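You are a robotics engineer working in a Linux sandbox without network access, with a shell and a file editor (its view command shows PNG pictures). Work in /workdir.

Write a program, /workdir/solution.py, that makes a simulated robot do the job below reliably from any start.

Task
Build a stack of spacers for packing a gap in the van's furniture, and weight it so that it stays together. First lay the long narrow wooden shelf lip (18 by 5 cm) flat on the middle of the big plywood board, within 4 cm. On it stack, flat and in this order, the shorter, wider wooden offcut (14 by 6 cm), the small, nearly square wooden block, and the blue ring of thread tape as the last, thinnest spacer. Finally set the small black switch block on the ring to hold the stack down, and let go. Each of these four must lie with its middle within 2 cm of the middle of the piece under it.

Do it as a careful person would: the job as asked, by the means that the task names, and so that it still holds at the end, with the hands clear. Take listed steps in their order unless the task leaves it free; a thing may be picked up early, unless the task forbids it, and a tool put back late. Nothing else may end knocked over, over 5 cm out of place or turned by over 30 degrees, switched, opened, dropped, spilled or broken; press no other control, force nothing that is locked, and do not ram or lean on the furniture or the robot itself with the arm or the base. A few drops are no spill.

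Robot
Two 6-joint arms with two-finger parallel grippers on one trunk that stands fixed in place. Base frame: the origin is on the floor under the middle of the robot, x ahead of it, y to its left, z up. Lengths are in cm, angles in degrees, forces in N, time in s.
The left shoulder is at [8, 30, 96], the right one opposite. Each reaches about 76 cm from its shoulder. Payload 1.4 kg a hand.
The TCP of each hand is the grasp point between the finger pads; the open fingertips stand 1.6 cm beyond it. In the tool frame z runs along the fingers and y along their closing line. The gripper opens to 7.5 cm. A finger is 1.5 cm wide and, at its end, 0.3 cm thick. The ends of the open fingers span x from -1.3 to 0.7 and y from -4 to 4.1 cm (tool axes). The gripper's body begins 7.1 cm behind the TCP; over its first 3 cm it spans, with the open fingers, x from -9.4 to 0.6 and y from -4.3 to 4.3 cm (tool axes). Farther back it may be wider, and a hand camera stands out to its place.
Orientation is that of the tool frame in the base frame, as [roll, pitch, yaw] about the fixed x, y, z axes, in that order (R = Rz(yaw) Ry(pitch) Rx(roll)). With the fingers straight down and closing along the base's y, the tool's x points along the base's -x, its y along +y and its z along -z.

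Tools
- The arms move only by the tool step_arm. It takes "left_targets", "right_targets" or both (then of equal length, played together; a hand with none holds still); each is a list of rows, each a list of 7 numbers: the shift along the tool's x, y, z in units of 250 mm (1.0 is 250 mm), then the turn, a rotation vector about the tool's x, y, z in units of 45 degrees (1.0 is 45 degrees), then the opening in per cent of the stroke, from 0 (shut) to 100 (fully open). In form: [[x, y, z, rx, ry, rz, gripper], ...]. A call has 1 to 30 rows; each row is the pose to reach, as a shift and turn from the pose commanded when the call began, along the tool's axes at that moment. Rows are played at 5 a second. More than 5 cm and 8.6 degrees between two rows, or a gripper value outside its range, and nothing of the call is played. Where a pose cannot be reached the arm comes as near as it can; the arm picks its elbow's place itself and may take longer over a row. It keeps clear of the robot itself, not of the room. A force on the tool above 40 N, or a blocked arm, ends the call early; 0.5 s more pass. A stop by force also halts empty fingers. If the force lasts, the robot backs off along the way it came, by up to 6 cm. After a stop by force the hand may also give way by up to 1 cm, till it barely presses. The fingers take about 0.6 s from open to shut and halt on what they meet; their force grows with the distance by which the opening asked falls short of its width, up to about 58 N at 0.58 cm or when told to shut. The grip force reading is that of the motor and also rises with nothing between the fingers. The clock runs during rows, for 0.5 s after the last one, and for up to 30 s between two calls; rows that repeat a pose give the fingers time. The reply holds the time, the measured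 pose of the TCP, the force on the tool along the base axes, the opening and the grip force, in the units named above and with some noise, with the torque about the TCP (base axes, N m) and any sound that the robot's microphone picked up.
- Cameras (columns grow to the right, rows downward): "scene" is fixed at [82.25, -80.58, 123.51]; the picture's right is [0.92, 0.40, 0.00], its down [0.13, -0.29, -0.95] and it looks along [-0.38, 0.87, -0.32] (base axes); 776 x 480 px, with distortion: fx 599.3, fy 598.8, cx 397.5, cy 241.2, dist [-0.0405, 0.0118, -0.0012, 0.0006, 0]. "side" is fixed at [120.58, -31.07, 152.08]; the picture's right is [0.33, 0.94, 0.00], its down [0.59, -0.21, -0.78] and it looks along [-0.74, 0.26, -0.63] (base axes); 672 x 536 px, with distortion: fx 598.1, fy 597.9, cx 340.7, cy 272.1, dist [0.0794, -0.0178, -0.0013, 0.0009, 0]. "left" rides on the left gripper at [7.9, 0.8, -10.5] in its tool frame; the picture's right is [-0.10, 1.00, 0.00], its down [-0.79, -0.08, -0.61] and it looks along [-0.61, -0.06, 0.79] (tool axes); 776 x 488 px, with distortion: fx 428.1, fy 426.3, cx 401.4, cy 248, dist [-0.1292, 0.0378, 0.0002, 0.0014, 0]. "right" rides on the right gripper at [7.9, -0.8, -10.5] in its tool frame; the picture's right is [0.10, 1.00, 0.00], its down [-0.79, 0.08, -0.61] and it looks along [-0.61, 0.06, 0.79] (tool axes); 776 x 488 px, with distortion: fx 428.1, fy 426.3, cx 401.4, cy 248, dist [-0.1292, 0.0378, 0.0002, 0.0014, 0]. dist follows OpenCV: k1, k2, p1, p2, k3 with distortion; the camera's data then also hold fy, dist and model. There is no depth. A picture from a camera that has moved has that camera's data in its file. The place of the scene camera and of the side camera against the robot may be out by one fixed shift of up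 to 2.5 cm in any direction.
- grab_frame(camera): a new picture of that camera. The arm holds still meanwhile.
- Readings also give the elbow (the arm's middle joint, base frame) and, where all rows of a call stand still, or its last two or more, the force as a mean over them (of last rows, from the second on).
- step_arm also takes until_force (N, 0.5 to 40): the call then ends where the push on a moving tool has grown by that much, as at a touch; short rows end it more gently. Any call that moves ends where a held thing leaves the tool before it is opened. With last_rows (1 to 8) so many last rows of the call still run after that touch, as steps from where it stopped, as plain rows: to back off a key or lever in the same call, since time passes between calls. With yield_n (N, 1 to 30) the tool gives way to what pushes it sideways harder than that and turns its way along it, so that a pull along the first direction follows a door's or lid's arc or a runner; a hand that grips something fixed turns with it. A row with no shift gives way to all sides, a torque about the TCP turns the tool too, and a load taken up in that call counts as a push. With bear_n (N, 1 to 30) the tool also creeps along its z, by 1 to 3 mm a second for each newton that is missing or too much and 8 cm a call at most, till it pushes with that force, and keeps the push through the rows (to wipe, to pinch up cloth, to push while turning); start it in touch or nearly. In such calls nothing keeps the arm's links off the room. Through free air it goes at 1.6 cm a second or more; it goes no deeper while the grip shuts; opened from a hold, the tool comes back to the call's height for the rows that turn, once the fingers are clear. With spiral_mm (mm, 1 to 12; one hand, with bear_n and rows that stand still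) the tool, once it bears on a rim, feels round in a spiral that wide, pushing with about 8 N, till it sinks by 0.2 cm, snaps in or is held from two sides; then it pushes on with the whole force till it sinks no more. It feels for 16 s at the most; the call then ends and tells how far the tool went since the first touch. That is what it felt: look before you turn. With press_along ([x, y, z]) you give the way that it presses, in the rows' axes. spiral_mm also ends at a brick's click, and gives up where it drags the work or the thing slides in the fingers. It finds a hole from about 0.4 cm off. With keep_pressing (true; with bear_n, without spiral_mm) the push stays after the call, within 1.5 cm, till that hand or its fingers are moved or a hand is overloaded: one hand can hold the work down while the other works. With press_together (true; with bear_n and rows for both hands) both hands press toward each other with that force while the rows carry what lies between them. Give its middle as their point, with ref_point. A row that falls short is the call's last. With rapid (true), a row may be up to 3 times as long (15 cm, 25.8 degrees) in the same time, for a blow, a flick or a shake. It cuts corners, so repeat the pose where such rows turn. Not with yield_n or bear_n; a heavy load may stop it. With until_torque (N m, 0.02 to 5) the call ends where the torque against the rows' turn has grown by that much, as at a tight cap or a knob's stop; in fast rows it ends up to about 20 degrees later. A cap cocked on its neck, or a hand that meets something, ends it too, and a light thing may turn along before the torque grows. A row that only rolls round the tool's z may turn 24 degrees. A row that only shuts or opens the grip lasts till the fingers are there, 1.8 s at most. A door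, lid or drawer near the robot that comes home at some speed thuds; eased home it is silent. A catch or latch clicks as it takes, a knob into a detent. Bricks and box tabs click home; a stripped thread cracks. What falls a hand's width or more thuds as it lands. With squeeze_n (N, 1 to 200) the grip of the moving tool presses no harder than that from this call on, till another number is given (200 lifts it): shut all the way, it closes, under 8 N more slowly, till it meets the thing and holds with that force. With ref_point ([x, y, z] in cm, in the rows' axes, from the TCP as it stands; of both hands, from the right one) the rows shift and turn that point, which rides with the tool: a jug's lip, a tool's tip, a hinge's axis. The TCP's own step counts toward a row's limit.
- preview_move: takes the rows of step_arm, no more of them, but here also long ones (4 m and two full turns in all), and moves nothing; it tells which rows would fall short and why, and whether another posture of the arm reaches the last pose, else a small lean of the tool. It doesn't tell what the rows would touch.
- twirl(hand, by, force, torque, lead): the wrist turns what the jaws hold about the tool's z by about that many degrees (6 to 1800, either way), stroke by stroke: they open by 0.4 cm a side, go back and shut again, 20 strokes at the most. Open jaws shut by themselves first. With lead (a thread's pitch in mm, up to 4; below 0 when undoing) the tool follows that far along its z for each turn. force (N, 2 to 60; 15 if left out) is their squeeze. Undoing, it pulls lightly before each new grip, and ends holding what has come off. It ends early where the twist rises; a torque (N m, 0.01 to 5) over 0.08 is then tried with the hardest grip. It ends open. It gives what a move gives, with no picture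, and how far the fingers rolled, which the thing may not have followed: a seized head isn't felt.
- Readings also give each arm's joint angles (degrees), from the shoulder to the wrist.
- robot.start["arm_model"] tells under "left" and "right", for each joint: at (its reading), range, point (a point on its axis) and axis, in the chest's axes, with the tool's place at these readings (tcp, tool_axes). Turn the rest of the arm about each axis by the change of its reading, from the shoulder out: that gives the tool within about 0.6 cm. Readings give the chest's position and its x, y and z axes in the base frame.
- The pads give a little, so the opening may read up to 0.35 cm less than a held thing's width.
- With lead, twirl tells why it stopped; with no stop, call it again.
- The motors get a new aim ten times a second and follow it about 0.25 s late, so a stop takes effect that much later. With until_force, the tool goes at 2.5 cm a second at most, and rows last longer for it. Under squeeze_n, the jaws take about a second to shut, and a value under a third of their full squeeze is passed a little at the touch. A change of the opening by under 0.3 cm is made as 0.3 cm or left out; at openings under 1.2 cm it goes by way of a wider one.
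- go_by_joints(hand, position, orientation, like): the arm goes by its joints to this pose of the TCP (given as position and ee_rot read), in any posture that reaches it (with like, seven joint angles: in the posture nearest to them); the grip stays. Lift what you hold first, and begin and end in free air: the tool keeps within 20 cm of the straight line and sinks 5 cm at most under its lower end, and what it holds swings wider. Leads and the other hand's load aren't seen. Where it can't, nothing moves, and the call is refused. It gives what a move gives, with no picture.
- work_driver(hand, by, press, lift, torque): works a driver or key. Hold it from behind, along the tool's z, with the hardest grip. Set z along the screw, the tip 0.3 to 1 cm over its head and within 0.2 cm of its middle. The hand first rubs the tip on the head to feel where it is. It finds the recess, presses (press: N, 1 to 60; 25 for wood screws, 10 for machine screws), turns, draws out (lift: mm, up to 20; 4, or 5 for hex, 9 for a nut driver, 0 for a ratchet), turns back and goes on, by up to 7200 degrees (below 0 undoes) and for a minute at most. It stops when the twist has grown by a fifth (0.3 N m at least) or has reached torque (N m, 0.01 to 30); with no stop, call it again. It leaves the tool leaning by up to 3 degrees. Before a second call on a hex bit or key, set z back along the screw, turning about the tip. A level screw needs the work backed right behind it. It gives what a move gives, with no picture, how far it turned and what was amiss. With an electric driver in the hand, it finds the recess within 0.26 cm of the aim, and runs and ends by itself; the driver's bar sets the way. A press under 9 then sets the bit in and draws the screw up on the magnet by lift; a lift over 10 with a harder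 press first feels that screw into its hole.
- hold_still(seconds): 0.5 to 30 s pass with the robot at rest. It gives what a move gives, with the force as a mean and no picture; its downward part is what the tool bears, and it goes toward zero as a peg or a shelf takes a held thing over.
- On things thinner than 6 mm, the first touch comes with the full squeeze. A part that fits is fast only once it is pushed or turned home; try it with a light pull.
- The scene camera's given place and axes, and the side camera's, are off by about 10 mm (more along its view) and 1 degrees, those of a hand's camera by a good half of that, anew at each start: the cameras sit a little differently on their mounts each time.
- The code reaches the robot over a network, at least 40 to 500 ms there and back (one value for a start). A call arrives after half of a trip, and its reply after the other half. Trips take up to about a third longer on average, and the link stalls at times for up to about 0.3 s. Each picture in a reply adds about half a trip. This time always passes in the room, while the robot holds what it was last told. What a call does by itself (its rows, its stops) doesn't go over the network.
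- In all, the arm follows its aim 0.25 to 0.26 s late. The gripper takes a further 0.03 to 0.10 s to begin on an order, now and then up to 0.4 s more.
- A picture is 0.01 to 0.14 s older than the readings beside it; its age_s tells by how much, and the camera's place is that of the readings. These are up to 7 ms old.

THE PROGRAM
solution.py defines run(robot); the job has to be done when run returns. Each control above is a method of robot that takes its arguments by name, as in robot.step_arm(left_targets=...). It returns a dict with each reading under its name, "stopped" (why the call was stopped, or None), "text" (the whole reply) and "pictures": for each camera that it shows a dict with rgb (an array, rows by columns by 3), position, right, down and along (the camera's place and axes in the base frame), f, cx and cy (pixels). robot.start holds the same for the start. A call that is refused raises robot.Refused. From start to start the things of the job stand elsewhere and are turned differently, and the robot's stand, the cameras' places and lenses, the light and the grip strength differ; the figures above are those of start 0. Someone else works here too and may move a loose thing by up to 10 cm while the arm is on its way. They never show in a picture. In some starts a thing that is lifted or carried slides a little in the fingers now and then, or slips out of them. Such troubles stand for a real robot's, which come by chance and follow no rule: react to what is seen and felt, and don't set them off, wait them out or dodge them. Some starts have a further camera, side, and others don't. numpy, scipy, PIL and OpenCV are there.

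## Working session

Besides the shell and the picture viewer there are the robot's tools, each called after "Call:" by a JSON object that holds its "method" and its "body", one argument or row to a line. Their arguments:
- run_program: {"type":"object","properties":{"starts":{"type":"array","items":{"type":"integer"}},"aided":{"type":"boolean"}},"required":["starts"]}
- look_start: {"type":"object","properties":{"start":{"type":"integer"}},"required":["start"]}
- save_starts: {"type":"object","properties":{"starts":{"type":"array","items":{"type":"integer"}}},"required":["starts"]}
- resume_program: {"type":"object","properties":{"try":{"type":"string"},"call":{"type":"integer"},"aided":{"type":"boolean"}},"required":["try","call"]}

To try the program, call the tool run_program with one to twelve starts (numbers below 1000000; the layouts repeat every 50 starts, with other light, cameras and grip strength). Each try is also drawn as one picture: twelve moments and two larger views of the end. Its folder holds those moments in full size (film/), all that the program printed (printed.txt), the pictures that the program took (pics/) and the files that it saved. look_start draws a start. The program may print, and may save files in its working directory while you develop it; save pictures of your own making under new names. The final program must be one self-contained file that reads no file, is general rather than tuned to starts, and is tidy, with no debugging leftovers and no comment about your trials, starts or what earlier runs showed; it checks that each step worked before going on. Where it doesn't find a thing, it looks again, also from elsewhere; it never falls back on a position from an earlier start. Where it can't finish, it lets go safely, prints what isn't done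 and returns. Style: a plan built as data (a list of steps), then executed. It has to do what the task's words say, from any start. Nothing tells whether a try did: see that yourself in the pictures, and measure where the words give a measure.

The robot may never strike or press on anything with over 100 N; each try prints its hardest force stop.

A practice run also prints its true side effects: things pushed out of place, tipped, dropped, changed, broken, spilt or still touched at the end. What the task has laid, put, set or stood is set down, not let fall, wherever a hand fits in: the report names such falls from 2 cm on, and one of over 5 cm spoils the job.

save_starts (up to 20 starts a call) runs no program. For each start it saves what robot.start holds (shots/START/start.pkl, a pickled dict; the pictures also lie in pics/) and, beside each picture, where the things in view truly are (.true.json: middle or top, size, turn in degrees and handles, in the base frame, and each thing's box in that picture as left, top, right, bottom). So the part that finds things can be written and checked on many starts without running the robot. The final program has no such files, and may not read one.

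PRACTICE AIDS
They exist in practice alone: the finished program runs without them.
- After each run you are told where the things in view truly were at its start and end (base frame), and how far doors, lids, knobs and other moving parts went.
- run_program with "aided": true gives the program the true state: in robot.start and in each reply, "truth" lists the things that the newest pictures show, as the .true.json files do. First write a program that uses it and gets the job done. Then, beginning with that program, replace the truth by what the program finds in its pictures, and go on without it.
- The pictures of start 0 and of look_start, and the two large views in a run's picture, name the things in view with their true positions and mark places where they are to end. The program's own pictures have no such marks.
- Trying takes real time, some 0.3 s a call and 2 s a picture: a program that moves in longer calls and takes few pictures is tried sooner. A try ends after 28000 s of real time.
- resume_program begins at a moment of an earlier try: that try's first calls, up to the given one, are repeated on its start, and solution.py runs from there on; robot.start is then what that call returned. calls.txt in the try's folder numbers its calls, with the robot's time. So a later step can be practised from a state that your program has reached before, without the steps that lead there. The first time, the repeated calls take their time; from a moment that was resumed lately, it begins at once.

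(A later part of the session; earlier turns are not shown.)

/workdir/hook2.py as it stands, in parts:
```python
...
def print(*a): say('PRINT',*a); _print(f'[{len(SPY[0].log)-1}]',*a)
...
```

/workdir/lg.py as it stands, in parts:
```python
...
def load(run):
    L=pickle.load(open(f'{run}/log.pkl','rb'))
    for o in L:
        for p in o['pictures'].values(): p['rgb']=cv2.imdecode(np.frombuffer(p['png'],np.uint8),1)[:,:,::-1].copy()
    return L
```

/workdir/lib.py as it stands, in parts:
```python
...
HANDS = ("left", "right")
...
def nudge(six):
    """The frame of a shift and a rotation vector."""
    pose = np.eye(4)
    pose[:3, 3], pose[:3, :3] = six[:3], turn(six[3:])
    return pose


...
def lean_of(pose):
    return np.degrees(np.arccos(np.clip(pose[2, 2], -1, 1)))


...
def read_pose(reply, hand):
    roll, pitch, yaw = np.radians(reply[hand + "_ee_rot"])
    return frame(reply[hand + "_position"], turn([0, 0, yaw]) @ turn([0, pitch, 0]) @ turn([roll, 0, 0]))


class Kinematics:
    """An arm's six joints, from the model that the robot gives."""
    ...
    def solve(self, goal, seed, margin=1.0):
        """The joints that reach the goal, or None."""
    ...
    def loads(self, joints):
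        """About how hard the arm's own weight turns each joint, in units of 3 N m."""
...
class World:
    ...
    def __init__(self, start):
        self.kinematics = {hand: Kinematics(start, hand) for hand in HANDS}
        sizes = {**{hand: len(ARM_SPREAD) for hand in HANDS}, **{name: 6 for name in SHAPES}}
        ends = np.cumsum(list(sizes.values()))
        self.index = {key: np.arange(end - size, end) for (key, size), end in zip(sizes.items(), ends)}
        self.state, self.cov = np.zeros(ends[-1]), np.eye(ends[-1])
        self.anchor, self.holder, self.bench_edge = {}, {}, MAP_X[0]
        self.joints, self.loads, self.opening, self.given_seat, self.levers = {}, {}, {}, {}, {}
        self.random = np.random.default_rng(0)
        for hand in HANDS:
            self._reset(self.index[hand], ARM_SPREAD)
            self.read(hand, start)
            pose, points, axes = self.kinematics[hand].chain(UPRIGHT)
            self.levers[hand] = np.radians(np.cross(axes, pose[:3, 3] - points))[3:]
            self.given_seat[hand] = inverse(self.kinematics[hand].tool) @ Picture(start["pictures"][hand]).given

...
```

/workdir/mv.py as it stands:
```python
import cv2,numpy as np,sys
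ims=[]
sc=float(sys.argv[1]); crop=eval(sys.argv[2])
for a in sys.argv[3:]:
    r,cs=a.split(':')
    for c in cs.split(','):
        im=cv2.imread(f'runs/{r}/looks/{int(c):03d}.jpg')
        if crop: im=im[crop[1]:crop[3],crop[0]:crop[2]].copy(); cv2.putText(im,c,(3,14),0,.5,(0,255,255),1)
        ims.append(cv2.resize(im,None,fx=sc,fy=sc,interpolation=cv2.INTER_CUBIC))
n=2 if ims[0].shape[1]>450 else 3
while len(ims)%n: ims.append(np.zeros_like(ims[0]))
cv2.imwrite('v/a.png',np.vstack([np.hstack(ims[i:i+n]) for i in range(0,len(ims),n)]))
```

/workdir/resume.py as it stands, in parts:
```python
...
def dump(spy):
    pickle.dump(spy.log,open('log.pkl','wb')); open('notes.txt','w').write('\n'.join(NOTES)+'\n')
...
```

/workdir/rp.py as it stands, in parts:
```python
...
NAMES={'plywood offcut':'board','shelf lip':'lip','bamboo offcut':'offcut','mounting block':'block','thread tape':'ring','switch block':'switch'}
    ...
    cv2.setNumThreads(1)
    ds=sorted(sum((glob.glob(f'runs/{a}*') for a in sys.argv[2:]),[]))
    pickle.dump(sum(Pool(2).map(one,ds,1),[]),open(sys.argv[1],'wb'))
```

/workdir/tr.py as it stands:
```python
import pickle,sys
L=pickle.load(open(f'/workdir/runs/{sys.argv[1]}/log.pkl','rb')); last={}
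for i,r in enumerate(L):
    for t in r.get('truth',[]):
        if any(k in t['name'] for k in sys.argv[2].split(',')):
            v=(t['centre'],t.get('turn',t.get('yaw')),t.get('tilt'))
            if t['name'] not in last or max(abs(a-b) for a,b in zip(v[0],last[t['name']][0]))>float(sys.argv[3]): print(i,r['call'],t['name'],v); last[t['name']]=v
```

```bash
cd /workdir && python3 - <<'E'
import pickle,numpy as np
L=pickle.load(open('/workdir/runs/023_start26/log.pkl','rb'))
for i in range(52,62):
    r=L[i]; T={t['name']:t for t in r.get('truth',[])}
    print(i,r['call'],r.get('time'),len(r['args'].get('left_targets',[])),r.get('left_position'),r.get('left_ft_force'),[(T[n]['centre'],T[n]['turn'] if 'turn' in T[n] else '',T[n]['tilt']) for n in ('shelf lip','plywood offcut') if n in T])
print(L[57]['text'][:600])
E
python3 tr.py 022_start26 plywood,lip,bamboo,switch,tape,mounting 3 | head -20; python3 mv.py 0.62 None 023_start26:55,59
```

```text
52 step_arm 124.9 3 [59.25, 35.59, 91.54] [-2.1, 0.6, 0.7] [([63.8, 31.2, 91.0], '', 0), ([65.7, 3.2, 90.9], '', 0)]
53 step_arm 126.2 3 [58.55, 35.67, 92.17] [-0.1, -0.5, -4.1] [([63.1, 31.0, 91.4], '', 2), ([65.7, 3.2, 90.9], '', 0)]
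54 step_arm 128.8 9 [56.33, 38.0, 94.89] [0.9, -0.7, -3.5] [([60.8, 33.4, 93.8], '', 3), ([65.7, 3.2, 90.9], '', 0)]
55 grab_frame None 0 None None [([60.8, 33.4, 93.8], '', 3), ([65.7, 3.2, 90.9], '', 0)]
56 step_arm 131.1 3 [56.0, 37.91, 96.08] [9.8, 3.4, 2.7] [([61.5, 33.7, 97.1], '', 2), ([65.7, 3.2, 90.9], '', 0)]
57 step_arm 136.6 24 [58.32, 8.3, 96.45] [-1.2, 1.3, -3.4] [([63.6, 3.7, 95.7], '', 2), ([67.7, -4.5, 90.9], '', 0)]
58 step_arm 137.7 2 [58.52, 8.24, 95.09] [2.1, -0.6, -1.1] [([63.8, 3.5, 94.5], '', 2), ([67.7, -4.5, 90.9], '', 0)]
59 grab_frame None 0 None None [([63.8, 3.5, 94.5], '', 2), ([67.7, -4.5, 90.9], '', 0)]
60 step_arm 140.0 3 [58.52, 8.24, 95.09] [3.1, -1.6, -1.1] [([63.8, 3.5, 94.5], '', 2), ([67.7, -4.5, 90.9], '', 0)]
61 step_arm 147.0 0 [58.51, 8.25, 95.09] [2.7, -1.3, -1.0] [([63.8, 3.5, 94.5], '', 2), ([67.7, -4.5, 90.9], '', 0)]
time: 136.6
left_position: [58.32, 8.3, 96.45]
left_ee_rot: [-178.4, 36.2, 145.0]
left_ft_force: [-1.2, 1.3, -3.4]
left_wrist_torque: [0.05, 0.08, -0.06]
left_opening: 4.91
left_grip_force: 56.2
left_joint angles: [20.5, 48.1, 0.0, 44.5, 52.4, 79.9, -11.9]
left_elbow: [26.31, 22.42, 113.61]
right_position: [37.13, -36.18, 105.47]
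right_ee_rot: [-179.0, 15.9, -176.1]
right_ft_force: [0.0, -0.1, -0.3]
right_wrist_torque: [-0.04, 0.0, 0.01]
right_opening: 7.5
right_grip_force: 0.1
right_joint angles: [-10.9, 7.1, 0.0, 79.1, 78.1, 87.0, -14.2]
right_elbow: [11.21, -31.0, 122.19]
left joints allow 
0 start shelf lip ([64.9, 32.1, 90.9], 126.0, 0)
0 start plywood offcut ([65.7, 3.2, 90.9], 42.0, 0)
0 start bamboo offcut ([60.8, -25.4, 90.9], 180.0, 0)
0 start mounting block ([53.0, -7.0, 90.9], 90.0, 0)
0 start thread tape ([53.0, 5.0, 90.8], 90.0, 0)
0 start switch block ([53.0, 17.0, 91.5], 90.0, 0)
0 start insulating tape ([77.0, 14.0, 90.9], -90.0, 0)
47 step_arm shelf lip ([60.7, 33.3, 93.3], 135.0, 3)
50 step_arm shelf lip ([63.7, 3.7, 95.9], 143.0, 2)
62 step_arm shelf lip ([64.3, 3.3, 92.8], 144.0, 0)
82 step_arm bamboo offcut ([56.2, -25.6, 93.3], 180.0, 3)
85 step_arm bamboo offcut ([63.9, 2.4, 96.4], -138.0, 1)
123 step_arm mounting block ([48.9, -6.7, 93.3], 90.0, 2)
125 step_arm mounting block ([48.9, -6.7, 100.2], 90.0, 2)
126 step_arm mounting block ([63.1, 3.4, 100.3], 65.0, 0)
127 step_arm mounting block ([62.3, 3.7, 96.6], 65.0, 2)
130 step_arm mounting block ([53.8, -8.0, 98.2], 52.0, 0)
131 step_arm mounting block ([53.9, -7.9, 93.8], 52.0, 0)
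160 step_arm mounting block ([51.4, -11.0, 97.0], 53.0, 1)
161 step_arm mounting block ([63.7, 2.8, 98.5], 31.0, 2)
```

View /workdir/runs/023_start26/film.png

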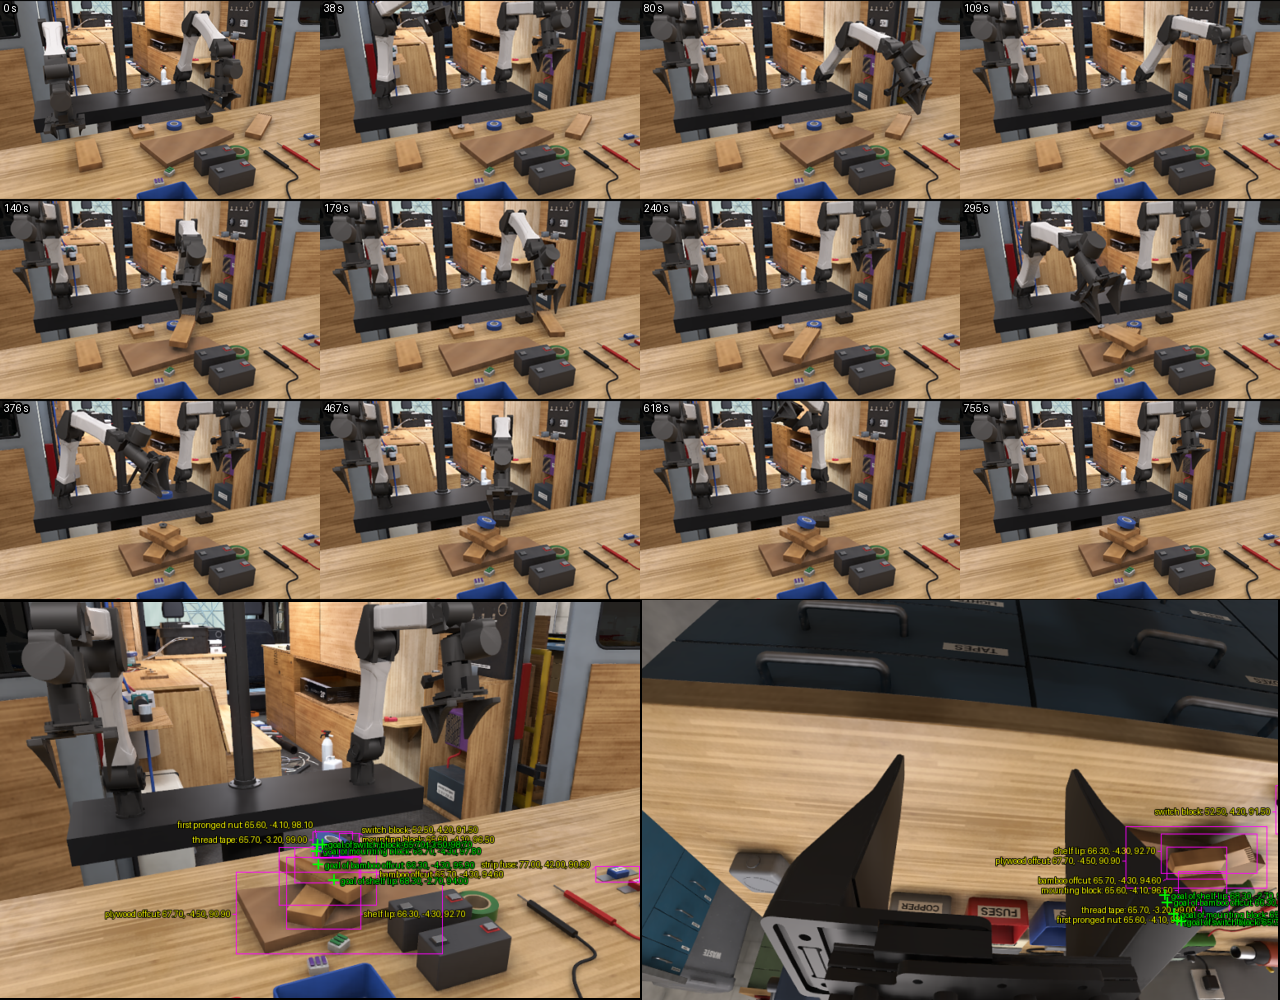

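```bash
cd /workdir && python3 - <<'E'
import pickle,numpy as np,glob
for d in sorted(glob.glob('runs/0[12]*')):
    try: L=pickle.load(open(d+'/log.pkl','rb'))
    except Exception: continue
    last=None
    for i,r in enumerate(L):
        for t in (r.get('truth') or []):
            if t['name']=='plywood offcut':
                if last and np.linalg.norm(np.subtract(t['centre'],last))>1: print(d,i,last,t['centre'])
                last=t['centre']
L=pickle.load(open('/workdir/runs/023_start26/log.pkl','rb'))
for i in (56,57): print(L[i]['text'][560:1100])
import rp
from lib import *
for i in (56,57,58):
    b=pickle.loads(L[i]['before']); c=b['arms']['left']['command']
    print(i,c[:3,3].round(1),[ (lambda p:(*p[:3,3].round(1).tolist(),round(180-lean_of(p))))(c@nudge(np.r_[np.array(r[:3])*25,np.radians(np.array(r[3:6])*45)])) for r in L[i]['args']['left_targets']][::3 if i==57 else 1])
E
ls runs/023_start26; grep -rl "pushed out" runs/*/*.txt | head
```

```text
runs/023_start26 57 [65.7, 3.2, 90.9] [67.7, -4.5, 90.9]
1.21, -31.0, 122.19]
left joints allow a turn about the tool's z of: [60.0, -10.0]
chest position: [-0.01, -0.0, 96.01]
chest axes: [[1.0, 0.0, 0.0], [0.0, 1.0, 0.0], [0.0, 0.0, 1.0]]
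11.21, -31.0, 122.19]
left joints allow a turn about the tool's z of: [110.0, -130.0]
chest position: [-0.01, -0.0, 96.01]
chest axes: [[1.0, 0.0, 0.0], [0.0, 1.0, 0.0], [0.0, 0.0, 1.0]]
56 [56.7 37.9 96.7] [(56.7, 37.9, 95.9, 39), (56.6, 37.9, 97.1, 39), (56.6, 37.9, 97.1, 39)]
57 [56.6 37.9 97.1] [(56.7, 36.1, 96.8, 36), (58.3, 30.6, 96.7, 34), (59.4, 24.9, 96.7, 34), (59.7, 21.8, 96.9, 34), (59.9, 18.7, 97.0, 35), (59.8, 15.5, 97.2, 36), (59.6, 12.3, 97.5, 37), (59.2, 9.1, 97.8, 39)]
58 [59.   8.  97.9] [(59.3, 8.0, 96.3, 40), (59.3, 8.0, 96.3, 40)]
calls.txt
film
film.png
log.pkl
looks
notes.txt
pics
printed.txt
solution.py
```

```bash
cd /workdir && cat > j14.py <<'E'
import pickle,numpy as np,sys
import rp
from lib import *
np.set_printoptions(precision=1,suppress=True,linewidth=200)
run,h,a,b,name=sys.argv[1],sys.argv[2],int(sys.argv[3]),int(sys.argv[4]),sys.argv[5]
L=pickle.load(open(f'/workdir/runs/{run}/log.pkl','rb'))
for i in range(a,b+1):
    r=L[i]; T={t['name']:t for t in r.get('truth',[])}; t=next((v for k,v in T.items() if name in k),None)
    s=f"true {t['centre']} t{t['tilt']}" if t else ''
    if r['call']=='grab_frame': print(i,'pic',r['args']['camera'],np.array(r['pictures'][r['args']['camera']]['position']),s); continue
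    aim=pickle.loads(L[i+1]['before'])['arms'][h]['aim']; j=np.array(r[h+'_joint angles'])[[0,1,3,4,5,6]]
    print(i,f"{r['time']:.1f}s",len(r['args'].get(h+'_targets',[])),np.array(r[h+'_position']),'F',np.array(r[h+'_ft_force']),'j',j,'aim-j',aim-j,s)
E
python3 j14.py 023_start26 left 53 60 lip; python3 j14.py 023_start20 left 47 56 lip; python3 j14.py 022_start20 left 63 70 lip
```

```text
53 126.2s 3 [58.5 35.7 92.2] F [-0.1 -0.5 -4.1] j [-13.4  50.4  48.8  61.4  55.6 -49.8] aim-j [-0.2 -0.9 -1.8 -0.  -0.5 -0.2] true [63.1, 31.0, 91.4] t2
54 128.8s 9 [56.3 38.  94.9] F [ 0.9 -0.7 -3.5] j [-16.4  48.6  45.2  70.   55.4 -53.2] aim-j [-0.2 -2.   0.3 -1.  -1.3 -0.3] true [60.8, 33.4, 93.8] t3
55 pic left [48.  47.5 98.3] true [60.8, 33.4, 93.8] t3
56 131.1s 3 [56.  37.9 96.1] F [9.8 3.4 2.7] j [-16.5  54.9  30.6  81.5  55.1 -53.4] aim-j [-0.1 -2.4  2.5 -3.2 -1.  -0.1] true [61.5, 33.7, 97.1] t2
57 136.6s 24 [58.3  8.3 96.5] F [-1.2  1.3 -3.4] j [ 20.5  48.1  44.5  52.4  79.9 -11.9] aim-j [-0.  -0.6 -0.9 -1.4 -0.   0.6] true [63.6, 3.7, 95.7] t2
58 137.7s 2 [58.5  8.2 95.1] F [ 2.1 -0.6 -1.1] j [ 20.3  47.2  49.5  47.7  79.3 -11.4] aim-j [-0.2 -0.8 -0.2 -1.9 -0.4  0.1] true [63.8, 3.5, 94.5] t2
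59 pic left [48.8 16.3 98.7] true [63.8, 3.5, 94.5] t2
60 140.0s 3 [58.5  8.2 95.1] F [ 3.1 -1.6 -1.1] j [ 20.3  47.2  49.5  47.7  79.3 -11.4] aim-j [-0.2 -0.8 -0.2 -1.9 -0.4  0.1] true [63.8, 3.5, 94.5] t2
47 118.3s 3 [55.9 33.7 93.7] F [-3.7 -1.1  0.9] j [-12.3  32.4  78.4  42.1  53.2 -57.3] aim-j [-0.1  0.4  0.3 -0.1 -0.1 -0.1] true [60.2, 27.2, 91.0] t0
48 119.7s 3 [55.3 33.8 94.8] F [-1.4 -0.5 -3.4] j [-12.5  32.2  75.8  46.4  53.1 -57.4] aim-j [-0.3 -1.  -0.7 -0.4 -0.3 -0.6] true [59.6, 27.2, 91.8] t2
49 122.3s 9 [53.5 36.5 97.4] F [ 1.2  0.3 -3.1] j [-16.1  30.9  70.8  56.5  52.9 -61.8] aim-j [-0.1 -1.3 -0.8 -0.2 -1.  -0.2] true [57.7, 29.7, 94.4] t3
50 pic left [ 46.  47. 100.] true [57.7, 29.7, 94.4] t3
51 124.7s 3 [53.3 36.6 99.5] F [-3.9 -3.3 -3.3] j [-16.   31.8  64.4  62.8  53.6 -61.8] aim-j [-0.2  0.3 -0.7 -0.3 -0.5 -0.2] true [57.5, 29.8, 96.6] t4
52 130.8s 26 [ 59.3   3.2 100.5] F [ 0.8  0.7 -1.9] j [ 22.6  51.5  33.4  52.5  69.6 -22.4] aim-j [ 0.2 -0.4  0.4 -1.2 -0.3  0.2] true [62.7, -0.8, 95.9] t1
53 132.0s 2 [58.8  3.3 96.4] F [15.5 -6.2  1.3] j [ 22.6  50.2  43.8  46.4  69.3 -22.6] aim-j [ 0.2 -3.4  1.6 -3.  -0.5 -0.2] true [63.8, -1.3, 94.7] t0
54 pic left [51.6 14.2 98.7] true [64.0, -1.4, 95.4] t1
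55 135.2s 3 [58.9  3.3 97.5] F [11.5 -3.8  1.7] j [ 22.6  48.8  44.7  45.3  69.3 -22.6] aim-j [ 0.2 -2.   0.7 -1.9 -0.5 -0.2] true [63.1, -1.1, 93.1] t2
56 137.4s 7 [ 57.    5.8 100.2] F [ 7.1 -2.2  1. ] j [ 21.   42.9  47.9  50.1  68.6 -24.2] aim-j [-0.2 -1.3 -0.3 -0.5 -0.7 -0.2] true [61.1, 1.0, 95.9] t4
63 160.3s 3 [56.1 34.9 94.7] F [ 3.8  0.8 -1.2] j [-13.6  35.8  69.8  51.3  52.7 -62.5] aim-j [-0.3 -0.9 -0.6 -0.4 -0.8 -0.2] true [60.1, 27.8, 91.9] t1
64 162.9s 9 [54.4 37.5 97.4] F [-0.9 -0.1 -3.1] j [-16.9  35.   63.9  61.3  52.6 -66.6] aim-j [-0.3 -1.2 -0.8 -0.1 -1.2 -0.3] true [58.4, 30.2, 94.7] t2
65 pic left [ 47.4  48.3 100.2] true [58.4, 30.2, 94.7] t2
66 165.1s 3 [52.2 37.3 99.4] F [ 0.4 -1.  -2.2] j [-17.4  30.5  66.3  64.3  52.5 -67.1] aim-j [-0.1 -1.  -0.2  0.1 -1.1 -0.2] true [56.2, 30.0, 96.8] t3
67 171.3s 27 [ 59.2   3.7 100.2] F [-8.2  4.6 -3.9] j [ 22.4  51.3  34.1  52.9  70.1 -22.9] aim-j [ 0.2  0.2 -1.1 -0.6 -0.2  0.3] true [62.7, -0.6, 95.7] t1
68 172.4s 2 [58.7  3.7 97. ] F [14.8 -5.1  2. ] j [ 22.5  48.5  45.7  45.8  69.7 -22.7] aim-j [ 0.1 -1.8 -0.4 -2.  -0.7  0.1] true [63.9, -1.2, 95.8] t1
69 pic left [51.5 14.4 98.7] true [64.2, -1.3, 96.2] t2
70 175.1s 3 [59.1  3.5 97.3] F [14.7 -5.5  2.4] j [ 22.5  48.8  45.2  44.9  69.7 -22.7] aim-j [ 0.1 -2.1  0.1 -1.1 -0.7  0.1] true [63.4, -1.0, 93.1] t2
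```

```bash
cd /workdir && cat > os1.py <<'E'
import pickle,numpy as np,sys,glob
import rp
from lib import *
np.set_printoptions(precision=0,suppress=True,linewidth=200)
rows=[]
for d in sorted(sum((glob.glob(f'runs/{a}*') for a in sys.argv[1:]),[])):
    L=pickle.load(open(d+'/log.pkl','rb')); K={h:Kinematics(L[0],h) for h in HANDS}
    for i,r in enumerate(L[:-1]):
        if r['call']!='step_arm': continue
        h='left' if 'left_targets' in r['args'] else 'right'; b=pickle.loads(r['before']); a=b['arms'][h]; c=a['command']; js=[a['aim']]
        for w in r['args'][h+'_targets']:
            j=K[h].solve(c@nudge(np.r_[np.array(w[:3])*25,np.radians(np.array(w[3:6])*45)]),js[-1],-5); js.append(js[-1] if j is None else j)
        v=np.diff(js,axis=0); F=np.array(r[h+'_ft_force']); load=next((n for n,x in b['saved'][3].items() if x==h),None)
        rows.append(dict(tag=d[6:].replace('_start','.')+f':{i}',h=h,n=len(v),v=abs(v).max(0),vend=abs(v[-2:]).max(0),F=F,j=js[-1],minel=np.min(js,0)[2],load=load))
pickle.dump(rows,open('os1.pkl','wb'))
for r in rows:
    if np.linalg.norm(r['F'][:2])>7.5: print(r['tag'],r['h'][0],r['load'],r['n'],'v',r['v'][:4],'F',r['F'],'j',r['j'][1:5])
print(len(rows))
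E
OMP_NUM_THREADS=1 python3 os1.py 020_ 021_ 022_ 023_ | tail -70
```

```text
23.26:329 l switch 9 v [0. 1. 2. 1.] F [ 7. -4.  1.] j [20. 90. 32. 89.]
23.26:355 r None 5 v [1. 3. 4. 6.] F [-8. -3. -5.] j [38. 42. 59. 68.]
23.26:396 r None 2 v [0. 0. 0. 1.] F [-10.  -6.  -6.] j [45. 43. 60. 73.]
23.26:433 r None 19 v [4. 5. 5. 2.] F [-10.  -6.  -3.] j [45. 44. 59. 73.]
23.27:32 l lip 30 v [1. 4. 3. 1.] F [-13.   7.  -6.] j [50. 39. 49. 71.]
23.27:33 l lip 1 v [0. 0. 0. 0.] F [-8.  4. -4.] j [50. 39. 49. 71.]
23.27:39 l lip 2 v [0. 1. 5. 4.] F [12. -7.  2.] j [49. 47. 43. 72.]
23.27:42 l lip 2 v [1. 1. 0. 0.] F [-13.   6.  -4.] j [50. 47. 43. 72.]
23.27:48 l lip 2 v [0. 0. 0. 0.] F [-13.   6.  -5.] j [50. 46. 43. 72.]
23.27:51 l lip 7 v [0. 1. 0. 0.] F [-7.  4. -3.] j [51. 47. 42. 72.]
23.27:77 r offcut 3 v [0. 1. 0. 1.] F [7. 4. 0.] j [35. 65. 31. 92.]
23.27:95 r None 2 v [0. 2. 6. 4.] F [-9. -6. -5.] j [29. 68. 34. 92.]
23.27:111 r block 23 v [2. 2. 2. 3.] F [-11.  -8.  -7.] j [44. 40. 51. 92.]
23.27:112 r block 3 v [0. 2. 5. 3.] F [10.  5.  2.] j [40. 50. 44. 92.]
23.27:114 r block 2 v [0. 1. 4. 4.] F [7. 3. 3.] j [40. 54. 41. 92.]
23.27:120 r None 7 v [0. 3. 2. 1.] F [7. 4. 2.] j [33. 58. 45. 93.]
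23.27:139 r ring 3 v [0. 3. 3. 2.] F [-7. -4. -5.] j [44. 42. 49. 91.]
23.27:146 r ring 2 v [0. 0. 0. 0.] F [8. 5. 4.] j [42. 43. 48. 91.]
23.27:150 r None 3 v [0. 0. 0. 0.] F [-7. -4. -3.] j [44. 43. 48. 91.]
23.27:151 r None 3 v [0. 0. 0. 0.] F [-7. -4. -4.] j [44. 43. 48. 91.]
23.27:152 r None 7 v [0. 3. 1. 1.] F [6. 4. 3.] j [35. 47. 51. 91.]
23.27:168 r switch 6 v [0. 3. 6. 5.] F [-10.  -6.  -7.] j [38. 42. 61. 57.]
23.27:172 r switch 3 v [0. 3. 4. 2.] F [6. 5. 4.] j [33. 56. 38. 92.]
23.27:177 r switch 3 v [0. 3. 1. 0.] F [11.  7.  4.] j [33. 57. 39. 92.]
23.28:21 l None 6 v [0. 5. 7. 3.] F [-9.  0. -2.] j [48. 47. 41. 89.]
23.28:25 l None 7 v [0. 0. 2. 2.] F [8. 1. 0.] j [46. 59. 30. 89.]
23.28:47 l lip 3 v [0. 1. 5. 4.] F [-9.  3. -4.] j [ 47.  43.  78. 134.]
23.28:50 l lip 2 v [0. 3. 9. 7.] F [ 9. -6.  1.] j [49. 48. 36. 99.]
23.28:53 l lip 2 v [0. 0. 1. 0.] F [ 7. -4.  1.] j [48. 48. 35. 98.]
23.28:61 l lip 3 v [0. 0. 0. 0.] F [-12.   8.  -4.] j [49. 53. 31. 98.]
23.28:63 l None 3 v [0. 0. 0. 0.] F [-6.  5. -1.] j [49. 53. 31. 98.]
23.28:64 l None 3 v [0. 0. 0. 0.] F [-6.  5. -2.] j [49. 53. 31. 98.]
23.28:84 r offcut 30 v [1. 3. 2. 1.] F [-9. -4. -4.] j [48. 47. 39. 79.]
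23.28:85 r offcut 1 v [0. 0. 0. 0.] F [-7. -3. -3.] j [48. 47. 39. 79.]
23.28:88 r offcut 3 v [0. 1. 3. 2.] F [9. 4. 2.] j [45. 53. 35. 79.]
23.28:92 r offcut 2 v [0. 0. 0. 0.] F [8. 4. 1.] j [45. 53. 35. 79.]
23.28:95 r offcut 2 v [0. 0. 1. 1.] F [7. 3. 1.] j [45. 53. 35. 79.]
23.28:101 r None 7 v [0. 4. 2. 0.] F [9. 5. 3.] j [36. 61. 36. 78.]
23.28:104 r None 11 v [3. 3. 1. 6.] F [9. 0. 4.] j [29. 63. 83. 43.]
23.28:128 r block 7 v [0. 0. 0. 0.] F [-10.  -4.  -2.] j [47. 49. 38. 78.]
23.28:156 l ring 11 v [1. 4. 6. 1.] F [-7.  3. -3.] j [39. 56. 29. 89.]
23.28:157 l ring 2 v [0. 0. 0. 0.] F [-7.  4. -3.] j [39. 56. 29. 89.]
23.28:183 l switch 17 v [1. 4. 6. 2.] F [-7.  4. -4.] j [42. 46. 35. 89.]
23.28:184 l switch 2 v [0. 0. 0. 0.] F [-7.  4. -4.] j [42. 46. 35. 88.]
23.28:186 l switch 3 v [0. 2. 4. 3.] F [ 7. -5.  2.] j [39. 53. 30. 88.]
23.29:39 l lip 2 v [0. 2. 6. 5.] F [ 7. -4.  1.] j [52. 45. 37. 91.]
23.29:42 l lip 2 v [0. 4. 2. 0.] F [ 7. -4. -1.] j [51. 47. 37. 91.]
23.29:66 r offcut 16 v [2. 4. 4. 1.] F [-8. -2. -3.] j [46. 51. 31. 77.]
23.29:67 r offcut 2 v [1. 0. 0. 0.] F [-11.  -3.  -4.] j [46. 50. 32. 76.]
23.29:69 r offcut 3 v [1. 2. 4. 2.] F [8. 4. 0.] j [44. 56. 27. 76.]
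23.29:72 r offcut 2 v [0. 2. 3. 2.] F [-8. -2. -3.] j [46. 54. 29. 76.]
23.29:79 r offcut 2 v [0. 0. 1. 0.] F [12.  5.  2.] j [44. 55. 28. 77.]
23.29:110 r block 14 v [0. 4. 6. 2.] F [-8. -3. -3.] j [43. 53. 32. 88.]
23.29:114 r block 2 v [0. 0. 0. 0.] F [8. 2. 1.] j [41. 57. 28. 88.]
23.29:145 r ring 11 v [1. 5. 7. 2.] F [-8. -2. -3.] j [41. 52. 32. 87.]
23.29:151 r ring 3 v [1. 0. 2. 2.] F [12.  5.  4.] j [38. 59. 24. 87.]
23.29:152 r ring 2 v [0. 0. 0. 0.] F [8. 3. 2.] j [38. 59. 24. 87.]
23.30:55 l lip 30 v [1. 3. 3. 0.] F [-7.  4. -3.] j [41. 53. 51. 86.]
23.30:56 l lip 14 v [0. 1. 1. 0.] F [-7.  4. -2.] j [53. 36. 49. 71.]
23.30:59 l lip 2 v [0. 1. 6. 5.] F [10. -6.  1.] j [49. 52. 37. 70.]
23.30:62 l lip 2 v [0. 2. 2. 1.] F [-12.   8.  -3.] j [50. 49. 40. 72.]
23.30:63 l lip 2 v [0. 1. 1. 1.] F [ 7. -4.  0.] j [49. 50. 39. 71.]
23.30:118 r offcut 2 v [0. 0. 0. 0.] F [6. 5. 2.] j [42. 53. 47. 92.]
23.30:126 r None 2 v [ 0.  4. 10.  6.] F [-8. -4. -3.] j [40. 46. 57. 92.]
23.30:127 r None 15 v [3. 2. 3. 3.] F [ 9. -1.  4.] j [19. 75. 81. 53.]
23.30:141 r block 24 v [2. 1. 2. 2.] F [-6. -4. -3.] j [42. 42. 55. 93.]
23.30:142 r block 3 v [0. 3. 5. 3.] F [9. 4. 2.] j [38. 52. 48. 93.]
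23.30:176 r ring 3 v [0. 1. 3. 3.] F [7. 4. 2.] j [33. 61. 39. 92.]
23.30:211 r switch 3 v [0. 1. 4. 3.] F [7. 3. 3.] j [33. 54. 46. 92.]
5933
```

```bash
cd /workdir && cat > os2.py <<'E'
import pickle,numpy as np,sys,glob
import rp
from lib import *
np.set_printoptions(precision=0,suppress=True,linewidth=200)
R={r['tag']:r for r in pickle.load(open('os1.pkl','rb'))}; D=[]
for d in sorted(sum((glob.glob(f'runs/{a}*') for a in sys.argv[1:]),[])):
    L=pickle.load(open(d+'/log.pkl','rb')); K={h:Kinematics(L[0],h) for h in HANDS}
    for i,r in enumerate(L):
        if r['call']!='grab_frame' or L[i-1]['call']!='step_arm': continue
        h=r['args']['camera']; p=r['pictures'][h]; b=pickle.loads(r['before']); tag=d[6:].replace('_start','.')+f':{i-1}'
        c=read_pose(L[i-1],h)@b['given_seat'][h]; m=np.linalg.norm(c[:3,3]-p['position'])
        load=next((n for n,x in b['saved'][3].items() if x==h),None); tm=0
        if load:
            t=[next((t['centre'] for t in x.get('truth',[]) if rp.NAMES.get(t['name'])==load),None) for x in (L[i-1],r)]
            if t[0] and t[1]: tm=np.linalg.norm(np.subtract(*t))
        D.append((m,tm))
        if (m>0.16 or tm>0.25) and tag in R: x=R[tag]; print(tag,h[0],load,f'read {m:.2f} true {tm:.1f}',x['n'],'v',x['v'][:4],'F',x['F'],'j',x['j'][1:5])
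print(len(D),np.percentile(D,[50,90,99],axis=0).round(2).tolist())
E
OMP_NUM_THREADS=1 python3 os2.py 020_ 021_ 022_ 023_ | tail -50
```

```text
23.19:126 r None read 0.18 true 0.0 2 v [0. 0. 0. 1.] F [-1. -2.  1.] j [ 14. 112.   1.  88.]
23.19:129 r None read 0.17 true 0.0 2 v [0. 0. 0. 1.] F [-3. -2. -0.] j [ 21. 107.  -2.  89.]
23.19:134 r ring read 0.18 true 0.0 9 v [0. 1. 2. 1.] F [6. 4. 0.] j [  8. 112.   5.  89.]
23.19:138 r ring read 0.17 true 0.0 2 v [0. 0. 1. 0.] F [-1. -0.  0.] j [40. 56. 31. 89.]
23.19:143 r ring read 0.16 true 0.0 3 v [0. 0. 0. 1.] F [4. 2. 1.] j [38. 59. 28. 88.]
23.19:145 r ring read 0.19 true 0.0 7 v [0. 2. 0. 0.] F [-5. -5. -2.] j [40. 59. 28. 88.]
23.19:149 r None read 0.16 true 0.0 9 v [0. 3. 2. 0.] F [6. 3. 2.] j [29. 68. 29. 88.]
23.20:8 l None read 0.18 true 0.0 2 v [0. 0. 1. 1.] F [ 2. -3.  4.] j [  6.  58.  84. 130.]
23.20:35 l None read 0.18 true 0.0 2 v [0. 2. 1. 0.] F [ 1.  4. -4.] j [  8.  58.  84. 130.]
23.20:53 l lip read 0.15 true 0.7 2 v [ 0.  4. 12.  8.] F [16. -6.  1.] j [47. 45. 43. 69.]
23.20:64 l lip read 0.66 true 0.1 3 v [0. 3. 7. 5.] F [15. -6.  2.] j [47. 45. 44. 69.]
23.20:70 l lip read 0.25 true 0.9 3 v [0. 4. 3. 1.] F [15. -5.  3.] j [51. 35. 50. 69.]
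23.20:76 l lip read 0.14 true 0.5 3 v [0. 6. 4. 1.] F [-14.   7.  -5.] j [51. 38. 44. 78.]
23.20:114 r offcut read 0.17 true 0.0 2 v [0. 1. 0. 0.] F [-3. -0. -4.] j [50. 41. 38. 78.]
23.20:123 r offcut read 0.17 true 0.0 2 v [0. 0. 0. 0.] F [-14.  -4.  -4.] j [52. 45. 34. 78.]
23.20:127 r None read 0.18 true 0.0 9 v [0. 3. 2. 1.] F [5. 3. 2.] j [41. 57. 33. 77.]
23.20:130 r None read 0.18 true 0.0 2 v [0. 1. 1. 0.] F [-2. -2. -0.] j [  6. 116.   7. 115.]
23.20:150 r block read 0.17 true 0.0 2 v [0. 0. 0. 1.] F [-1. -0. -0.] j [47. 50. 27. 89.]
23.20:165 r None read 0.18 true 0.0 9 v [0. 2. 1. 1.] F [-0. -0. -2.] j [40. 57. 28. 89.]
23.21:84 r None read 0.18 true 0.0 2 v [0. 2. 6. 8.] F [0. 1. 2.] j [17. 91. 54. 47.]
23.21:87 r None read 0.16 true 0.0 2 v [0. 0. 1. 1.] F [-4. -2. -2.] j [19. 96. 44. 48.]
23.21:90 r None read 0.19 true 0.0 2 v [0. 0. 1. 1.] F [-2. -1.  1.] j [21. 98. 37. 50.]
23.21:95 r block read 0.18 true 0.0 9 v [1. 1. 1. 1.] F [ 0.  1. -3.] j [16. 91. 52. 48.]
23.26:13 r None read 0.21 true 0.0 2 v [0. 1. 1. 1.] F [-0. -1. -1.] j [  8.  59.  83. 130.]
23.26:63 r None read 0.23 true 0.0 2 v [0. 0. 1. 1.] F [4. 4. 7.] j [  6.  58.  84. 130.]
23.26:165 r None read 0.17 true 0.0 2 v [0. 2. 0. 1.] F [2. 0. 2.] j [45. 58. 65. 41.]
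23.27:13 r None read 0.20 true 0.0 2 v [0. 0. 1. 1.] F [2. 2. 3.] j [  6.  58.  84. 130.]
23.27:97 r None read 0.20 true 0.0 3 v [0. 0. 5. 6.] F [5. 1. 1.] j [16. 87. 63. 53.]
23.27:100 r None read 0.20 true 0.0 2 v [0. 2. 0. 1.] F [5. 1. 1.] j [16. 94. 53. 53.]
23.27:103 r None read 0.20 true 0.0 2 v [0. 0. 0. 1.] F [-6. -2. -2.] j [19. 98. 45. 54.]
23.27:108 r block read 0.17 true 0.0 9 v [1. 0. 1. 1.] F [ 0.  1. -3.] j [16. 89. 60. 53.]
23.27:155 r None read 0.23 true 0.0 4 v [ 0.  1. 10.  9.] F [6. 3. 2.] j [28. 74. 38. 56.]
23.27:158 r None read 0.19 true 0.0 2 v [0. 0. 0. 0.] F [-1. -0.  1.] j [35. 73. 32. 58.]
23.27:161 r None read 0.19 true 0.0 2 v [0. 0. 0. 0.] F [-4. -4. -0.] j [39. 72. 29. 59.]
23.27:166 r switch read 0.23 true 0.0 7 v [1. 1. 2. 1.] F [ 4.  2. -0.] j [31. 72. 37. 57.]
23.28:8 l None read 0.17 true 0.0 2 v [0. 1. 1. 1.] F [-0. -0.  1.] j [  8.  58.  83. 130.]
23.28:105 r None read 0.20 true 0.0 3 v [1. 3. 2. 6.] F [-2. -0.  1.] j [34. 67. 74. 43.]
23.28:108 r None read 0.20 true 0.0 2 v [0. 2. 0. 1.] F [-2. -1.  0.] j [34. 76. 64. 44.]
23.28:111 r None read 0.20 true 0.0 2 v [0. 0. 0. 1.] F [ 0. -1.  1.] j [34. 80. 56. 45.]
23.28:116 r block read 0.20 true 0.0 7 v [1. 2. 1. 2.] F [-3.  1. -1.] j [33. 71. 71. 44.]
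23.28:123 r block read 0.18 true 0.0 2 v [0. 0. 1. 1.] F [ 1. -0. -0.] j [45. 46. 40. 78.]
23.28:129 r block read 0.16 true 0.0 3 v [0. 0. 0. 0.] F [1. 1. 1.] j [48. 49. 38. 78.]
23.29:99 r None read 0.16 true 0.0 2 v [1. 0. 1. 0.] F [ 0. -0.  2.] j [ 17. 111.   2. 103.]
23.29:134 r None read 0.17 true 0.0 2 v [1. 0. 0. 1.] F [-5. -2.  0.] j [ 23. 104.  -2.  88.]
23.29:164 l None read 0.16 true 0.0 2 v [1. 2. 1. 0.] F [ 0. -1.  0.] j [  8.  58.  84. 130.]
23.30:13 r None read 0.19 true 0.0 2 v [0. 0. 0. 0.] F [ 0. -2. -3.] j [  7.  57.  84. 130.]
23.30:23 r None read 0.21 true 0.0 2 v [0. 1. 0. 1.] F [2. 3. 3.] j [  7.  57.  84. 130.]
23.30:96 r None read 0.20 true 0.0 2 v [0. 1. 2. 0.] F [2. 4. 5.] j [  6.  59.  85. 130.]
23.30:131 r None read 0.17 true 0.0 2 v [0. 0. 0. 1.] F [-2. -0. -0.] j [19. 92. 62. 54.]
2249 [[0.09, 0.0], [0.16, 0.0], [0.24, 0.1]]
```

```bash
cd /workdir && sed -i 's/m>0.16 or tm>0.25/m>0.3 or tm>0.18/' os2.py && OMP_NUM_THREADS=1 python3 os2.py 020_ 021_ 022_ 023_ | tail -30; python3 j14.py 023_start20 left 56 92 lip | cut -c1-170
```

```text
22.17:76 l lip read 0.03 true 0.3 2 v [ 0.  4. 10.  7.] F [-12.   5.  -6.] j [50. 42. 56. 71.]
22.17:79 l lip read 0.22 true 0.2 2 v [0. 1. 2. 1.] F [-7.  3. -6.] j [54. 33. 62. 71.]
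22.20:68 l lip read 0.44 true 0.5 2 v [ 0.  5. 12.  9.] F [15. -5.  2.] j [47. 45. 44. 69.]
22.20:80 l lip read 0.20 true 0.8 3 v [0. 3. 6. 5.] F [15. -6.  4.] j [46. 46. 43. 69.]
22.20:92 l lip read 0.27 true 0.4 2 v [0. 3. 0. 2.] F [ 9. -3. -1.] j [49. 40. 44. 69.]
22.21:125 r block read 0.19 true 0.2 2 v [0. 2. 1. 1.] F [12.  8.  2.] j [42. 51. 35. 92.]
22.26:127 l block read 0.08 true 0.9 2 v [ 0.  4. 10.  7.] F [-4.  2. -4.] j [51. 43. 35. 90.]
23.20:53 l lip read 0.15 true 0.7 2 v [ 0.  4. 12.  8.] F [16. -6.  1.] j [47. 45. 43. 69.]
23.20:64 l lip read 0.66 true 0.1 3 v [0. 3. 7. 5.] F [15. -6.  2.] j [47. 45. 44. 69.]
23.20:70 l lip read 0.25 true 0.9 3 v [0. 4. 3. 1.] F [15. -5.  3.] j [51. 35. 50. 69.]
23.20:76 l lip read 0.14 true 0.5 3 v [0. 6. 4. 1.] F [-14.   7.  -5.] j [51. 38. 44. 78.]
23.29:79 r offcut read 0.10 true 0.2 2 v [0. 0. 1. 0.] F [12.  5.  2.] j [44. 55. 28. 77.]
2249 [[0.09, 0.0], [0.16, 0.0], [0.24, 0.1]]
56 137.4s 7 [ 57.    5.8 100.2] F [ 7.1 -2.2  1. ] j [ 21.   42.9  47.9  50.1  68.6 -24.2] aim-j [-0.2 -1.3 -0.3 -0.5 -0.7 -0.2] true [61.1, 1.0, 95.9] t4
57 144.4s 0 [ 57.    5.8 100.2] F [ 8.  -2.9  0.9] j [ 20.9  42.9  47.9  50.1  68.6 -24.2] aim-j [-0.1 -1.3 -0.3 -0.5 -0.7 -0.2] true [61.1, 1.0, 95.9] t4
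58 145.6s 0 [ 57.    5.8 100.2] F [ 7.  -3.1  0.9] j [ 20.9  42.9  47.9  50.1  68.6 -24.2] aim-j [-0.1 -1.3 -0.3 -0.5 -0.7 -0.2] true [61.1, 1.0, 95.9] t4
59 pic right [ 34.6 -10.9 136.4] true [61.1, 1.0, 95.9] t4
60 153.6s 0 [ 57.    5.8 100.2] F [ 5.9 -2.4  0.9] j [ 20.9  42.8  48.   50.1  68.6 -24.2] aim-j [-0.1 -1.2 -0.4 -0.5 -0.7 -0.2] true [61.1, 1.1, 95.9] t4
61 154.7s 0 [ 57.    5.8 100.2] F [ 6.7 -2.6  0.7] j [ 20.9  42.8  48.   50.1  68.6 -24.2] aim-j [-0.1 -1.2 -0.4 -0.5 -0.7 -0.2] true [61.1, 1.1, 95.9] t4
62 155.9s 2 [ 56.7   6.  100.5] F [-4.4  2.  -2.8] j [ 20.9  43.3  46.1  52.4  68.7 -24.2] aim-j [-0.1  0.6 -1.6 -0.1 -0.1 -0.2] true [60.8, 1.3, 96.3] t5
63 157.5s 4 [ 59.5   3.1 101.7] F [-12.9   5.5  -5.4] j [ 22.7  51.5  31.3  53.   69.6 -22.6] aim-j [ 0.1  0.5 -0.  -0.1 -0.2  0.2] true [62.0, -0.6, 93.5] t5
64 158.9s 3 [59.3  3.  97.7] F [14.6 -5.6  2.2] j [ 22.7  49.1  44.3  44.3  69.  -22.6] aim-j [ 0.1 -2.2  0.3 -0.8 -0.1  0.3] true [63.3, -1.4, 93.0] t2
65 pic left [51.9 14.  98.7] true [63.2, -1.4, 93.1] t2
66 161.3s 3 [59.8  3.1 98.4] F [-12.4   3.5  -6.1] j [ 22.5  51.   39.3  47.2  69.3 -22.8] aim-j [-0.2  0.6 -2.5  0.2 -0.3 -0.2] true [63.3, -1.3, 93.3] t2
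67 162.4s 2 [59.7  3.2 98.4] F [13.6 -4.5  2.5] j [ 22.4  51.   39.1  47.7  69.2 -22.9] aim-j [-0.1 -2.2  0.5 -2.  -0.5 -0.1] true [63.4, -1.3, 93.9] t1
68 pic left [52.4 14.1 99.9] true [63.4, -1.3, 93.9] t1
69 164.8s 3 [ 60.8   2.8 100.8] F [-12.6   5.3  -3.1] j [ 22.4  53.1  31.4  49.7  69.4 -22.9] aim-j [-0.1  1.6 -1.   1.6 -0.1 -0.3] true [63.0, -1.1, 93.0] t2
70 166.2s 3 [59.6  3.4 98. ] F [15.1 -5.   2.9] j [ 22.4  53.2  35.1  51.3  69.6 -23. ] aim-j [-0.1 -2.1 -0.2 -1.2 -0.3 -0.2] true [63.1, -1.0, 93.9] t1
71 pic left [52.3 14.3 99.8] true [62.8, -0.9, 93.1] t2
72 168.9s 3 [59.5  3.4 97.8] F [13.8 -4.7  2.8] j [ 22.4  53.1  35.6  51.2  69.6 -23. ] aim-j [-0.1 -2.  -0.7 -1.1 -0.3 -0.2] true [62.8, -0.9, 93.1] t2
73 171.6s 9 [ 57.7   5.8 100.8] F [ 7.4 -3.6  0.2] j [ 20.8  47.6  37.7  56.3  68.9 -24.6] aim-j [-0.3 -2.   0.3 -0.8 -0.7 -0.2] true [61.3, 1.1, 96.3] t3
74 172.9s 2 [ 57.8   5.9 101.5] F [-13.5   4.5  -6.5] j [ 20.7  49.2  33.1  59.3  69.2 -24.6] aim-j [-0.2  0.7 -1.  -0.1 -0.3 -0.2] true [60.3, 1.7, 94.5] t7
75 174.5s 4 [ 57.5   2.9 101.7] F [14.6 -6.2  3.3] j [ 25.1  44.1  44.   47.8  78.  -10.7] aim-j [ 0.2 -2.   0.7 -2.8  0.   0.3] true [63.8, -0.8, 100.9] t4
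76 176.0s 3 [60.1  1.7 99.2] F [-13.5   6.9  -5.4] j [ 25.2  50.5  39.4  44.1  78.1 -10.6] aim-j [ 0.2  0.4 -1.3 -0.3  0.   0.3] true [65.1, -1.4, 94.8] t1
77 pic left [ 50.9  10.8 100.6] true [65.3, -1.5, 95.2] t2
78 178.4s 3 [58.6  0.8 99.2] F [ 8.1 -4.2  2.2] j [26.8 49.  41.1 45.2 79.3 -9.5] aim-j [ 0.2 -2.1  1.4 -2.3  0.2  0.3] true [63.9, -2.3, 94.8] t1
79 179.6s 2 [58.5  0.8 98.9] F [ 9.1 -4.3  1.8] j [26.8 48.6 42.7 44.4 79.4 -9.5] aim-j [ 0.2 -2.1  0.6 -2.1  0.1  0.3] true [63.8, -2.2, 94.4] t1
80 pic left [ 49.2  10.1 100.6] true [63.8, -2.2, 94.4] t1
81 182.1s 3 [58.5  1.5 97.7] F [12.2 -6.4  1.6] j [26.1 46.  50.1 39.2 79.  -9.8] aim-j [-0.3 -1.6  0.1 -1.8 -0.5 -0.5] true [63.9, -2.0, 93.4] t1
82 183.2s 2 [58.7  1.8 97.3] F [ 6.8 -4.3  0.5] j [25.8 46.  51.  38.3 79.  -9.9] aim-j [-0.2 -1.6 -0.2 -1.4 -0.5 -0.6] true [64.1, -1.7, 93.1] t1
83 pic left [49.4 10.9 99. ] true [64.1, -1.7, 93.1] t1
84 185.3s 2 [58.6  2.  97.6] F [10.7 -6.2  1.2] j [ 25.7  45.2  51.9  38.1  79.  -10.5] aim-j [-0.4 -1.9  0.5 -2.  -0.7 -0.2] true [64.0, -1.6, 93.4] t0
85 186.5s 2 [58.7  2.  96.9] F [-1.1  0.8 -0.1] j [ 25.6  45.6  52.5  37.2  78.7 -10.6] aim-j [-0.3  0.4 -0.1 -1.2 -0.5 -0.1] true [64.2, -1.6, 93.0] t0
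86 pic left [49.5 11.2 98.6] true [64.2, -1.6, 93.0] t0
87 188.6s 2 [58.6  2.3 97.6] F [-5.5  1.8 -5.8] j [ 25.5  44.9  52.3  38.2  79.1 -10.2] aim-j [-0.2 -1.6 -1.  -0.9 -0.2  0.1] true [64.1, -1.3, 93.4] t0
88 189.8s 2 [58.5  1.9 97. ] F [-8.6  3.1 -3. ] j [ 25.7  45.3  52.9  37.2  78.5 -10.5] aim-j [ 0.1  0.5 -0.3 -1.2 -0.2 -0.2] true [64.1, -1.5, 93.1] t0
89 pic left [49.3 11.1 98.7] true [64.1, -1.5, 93.1] t0
90 192.3s 4 [58.7  1.8 96.7] F [-7.3  3.5 -2.4] j [ 25.7  45.6  53.1  36.6  78.5 -10.6] aim-j [ 0.1  0.6 -0.5 -0.6 -0.2 -0.1] true [64.2, -1.6, 92.8] t0
91 pic left [49.5 11.1 98.3] true [64.2, -1.6, 92.8] t0
92 195.1s 3 [58.7  1.8 96.7] F [-6.8  3.5 -1.5] j [ 25.8  45.6  53.1  36.7  78.5 -10.6] aim-j [-0.   0.6 -0.5 -0.7 -0.2 -0.1] true [64.2, -1.6, 92.7] t0
```

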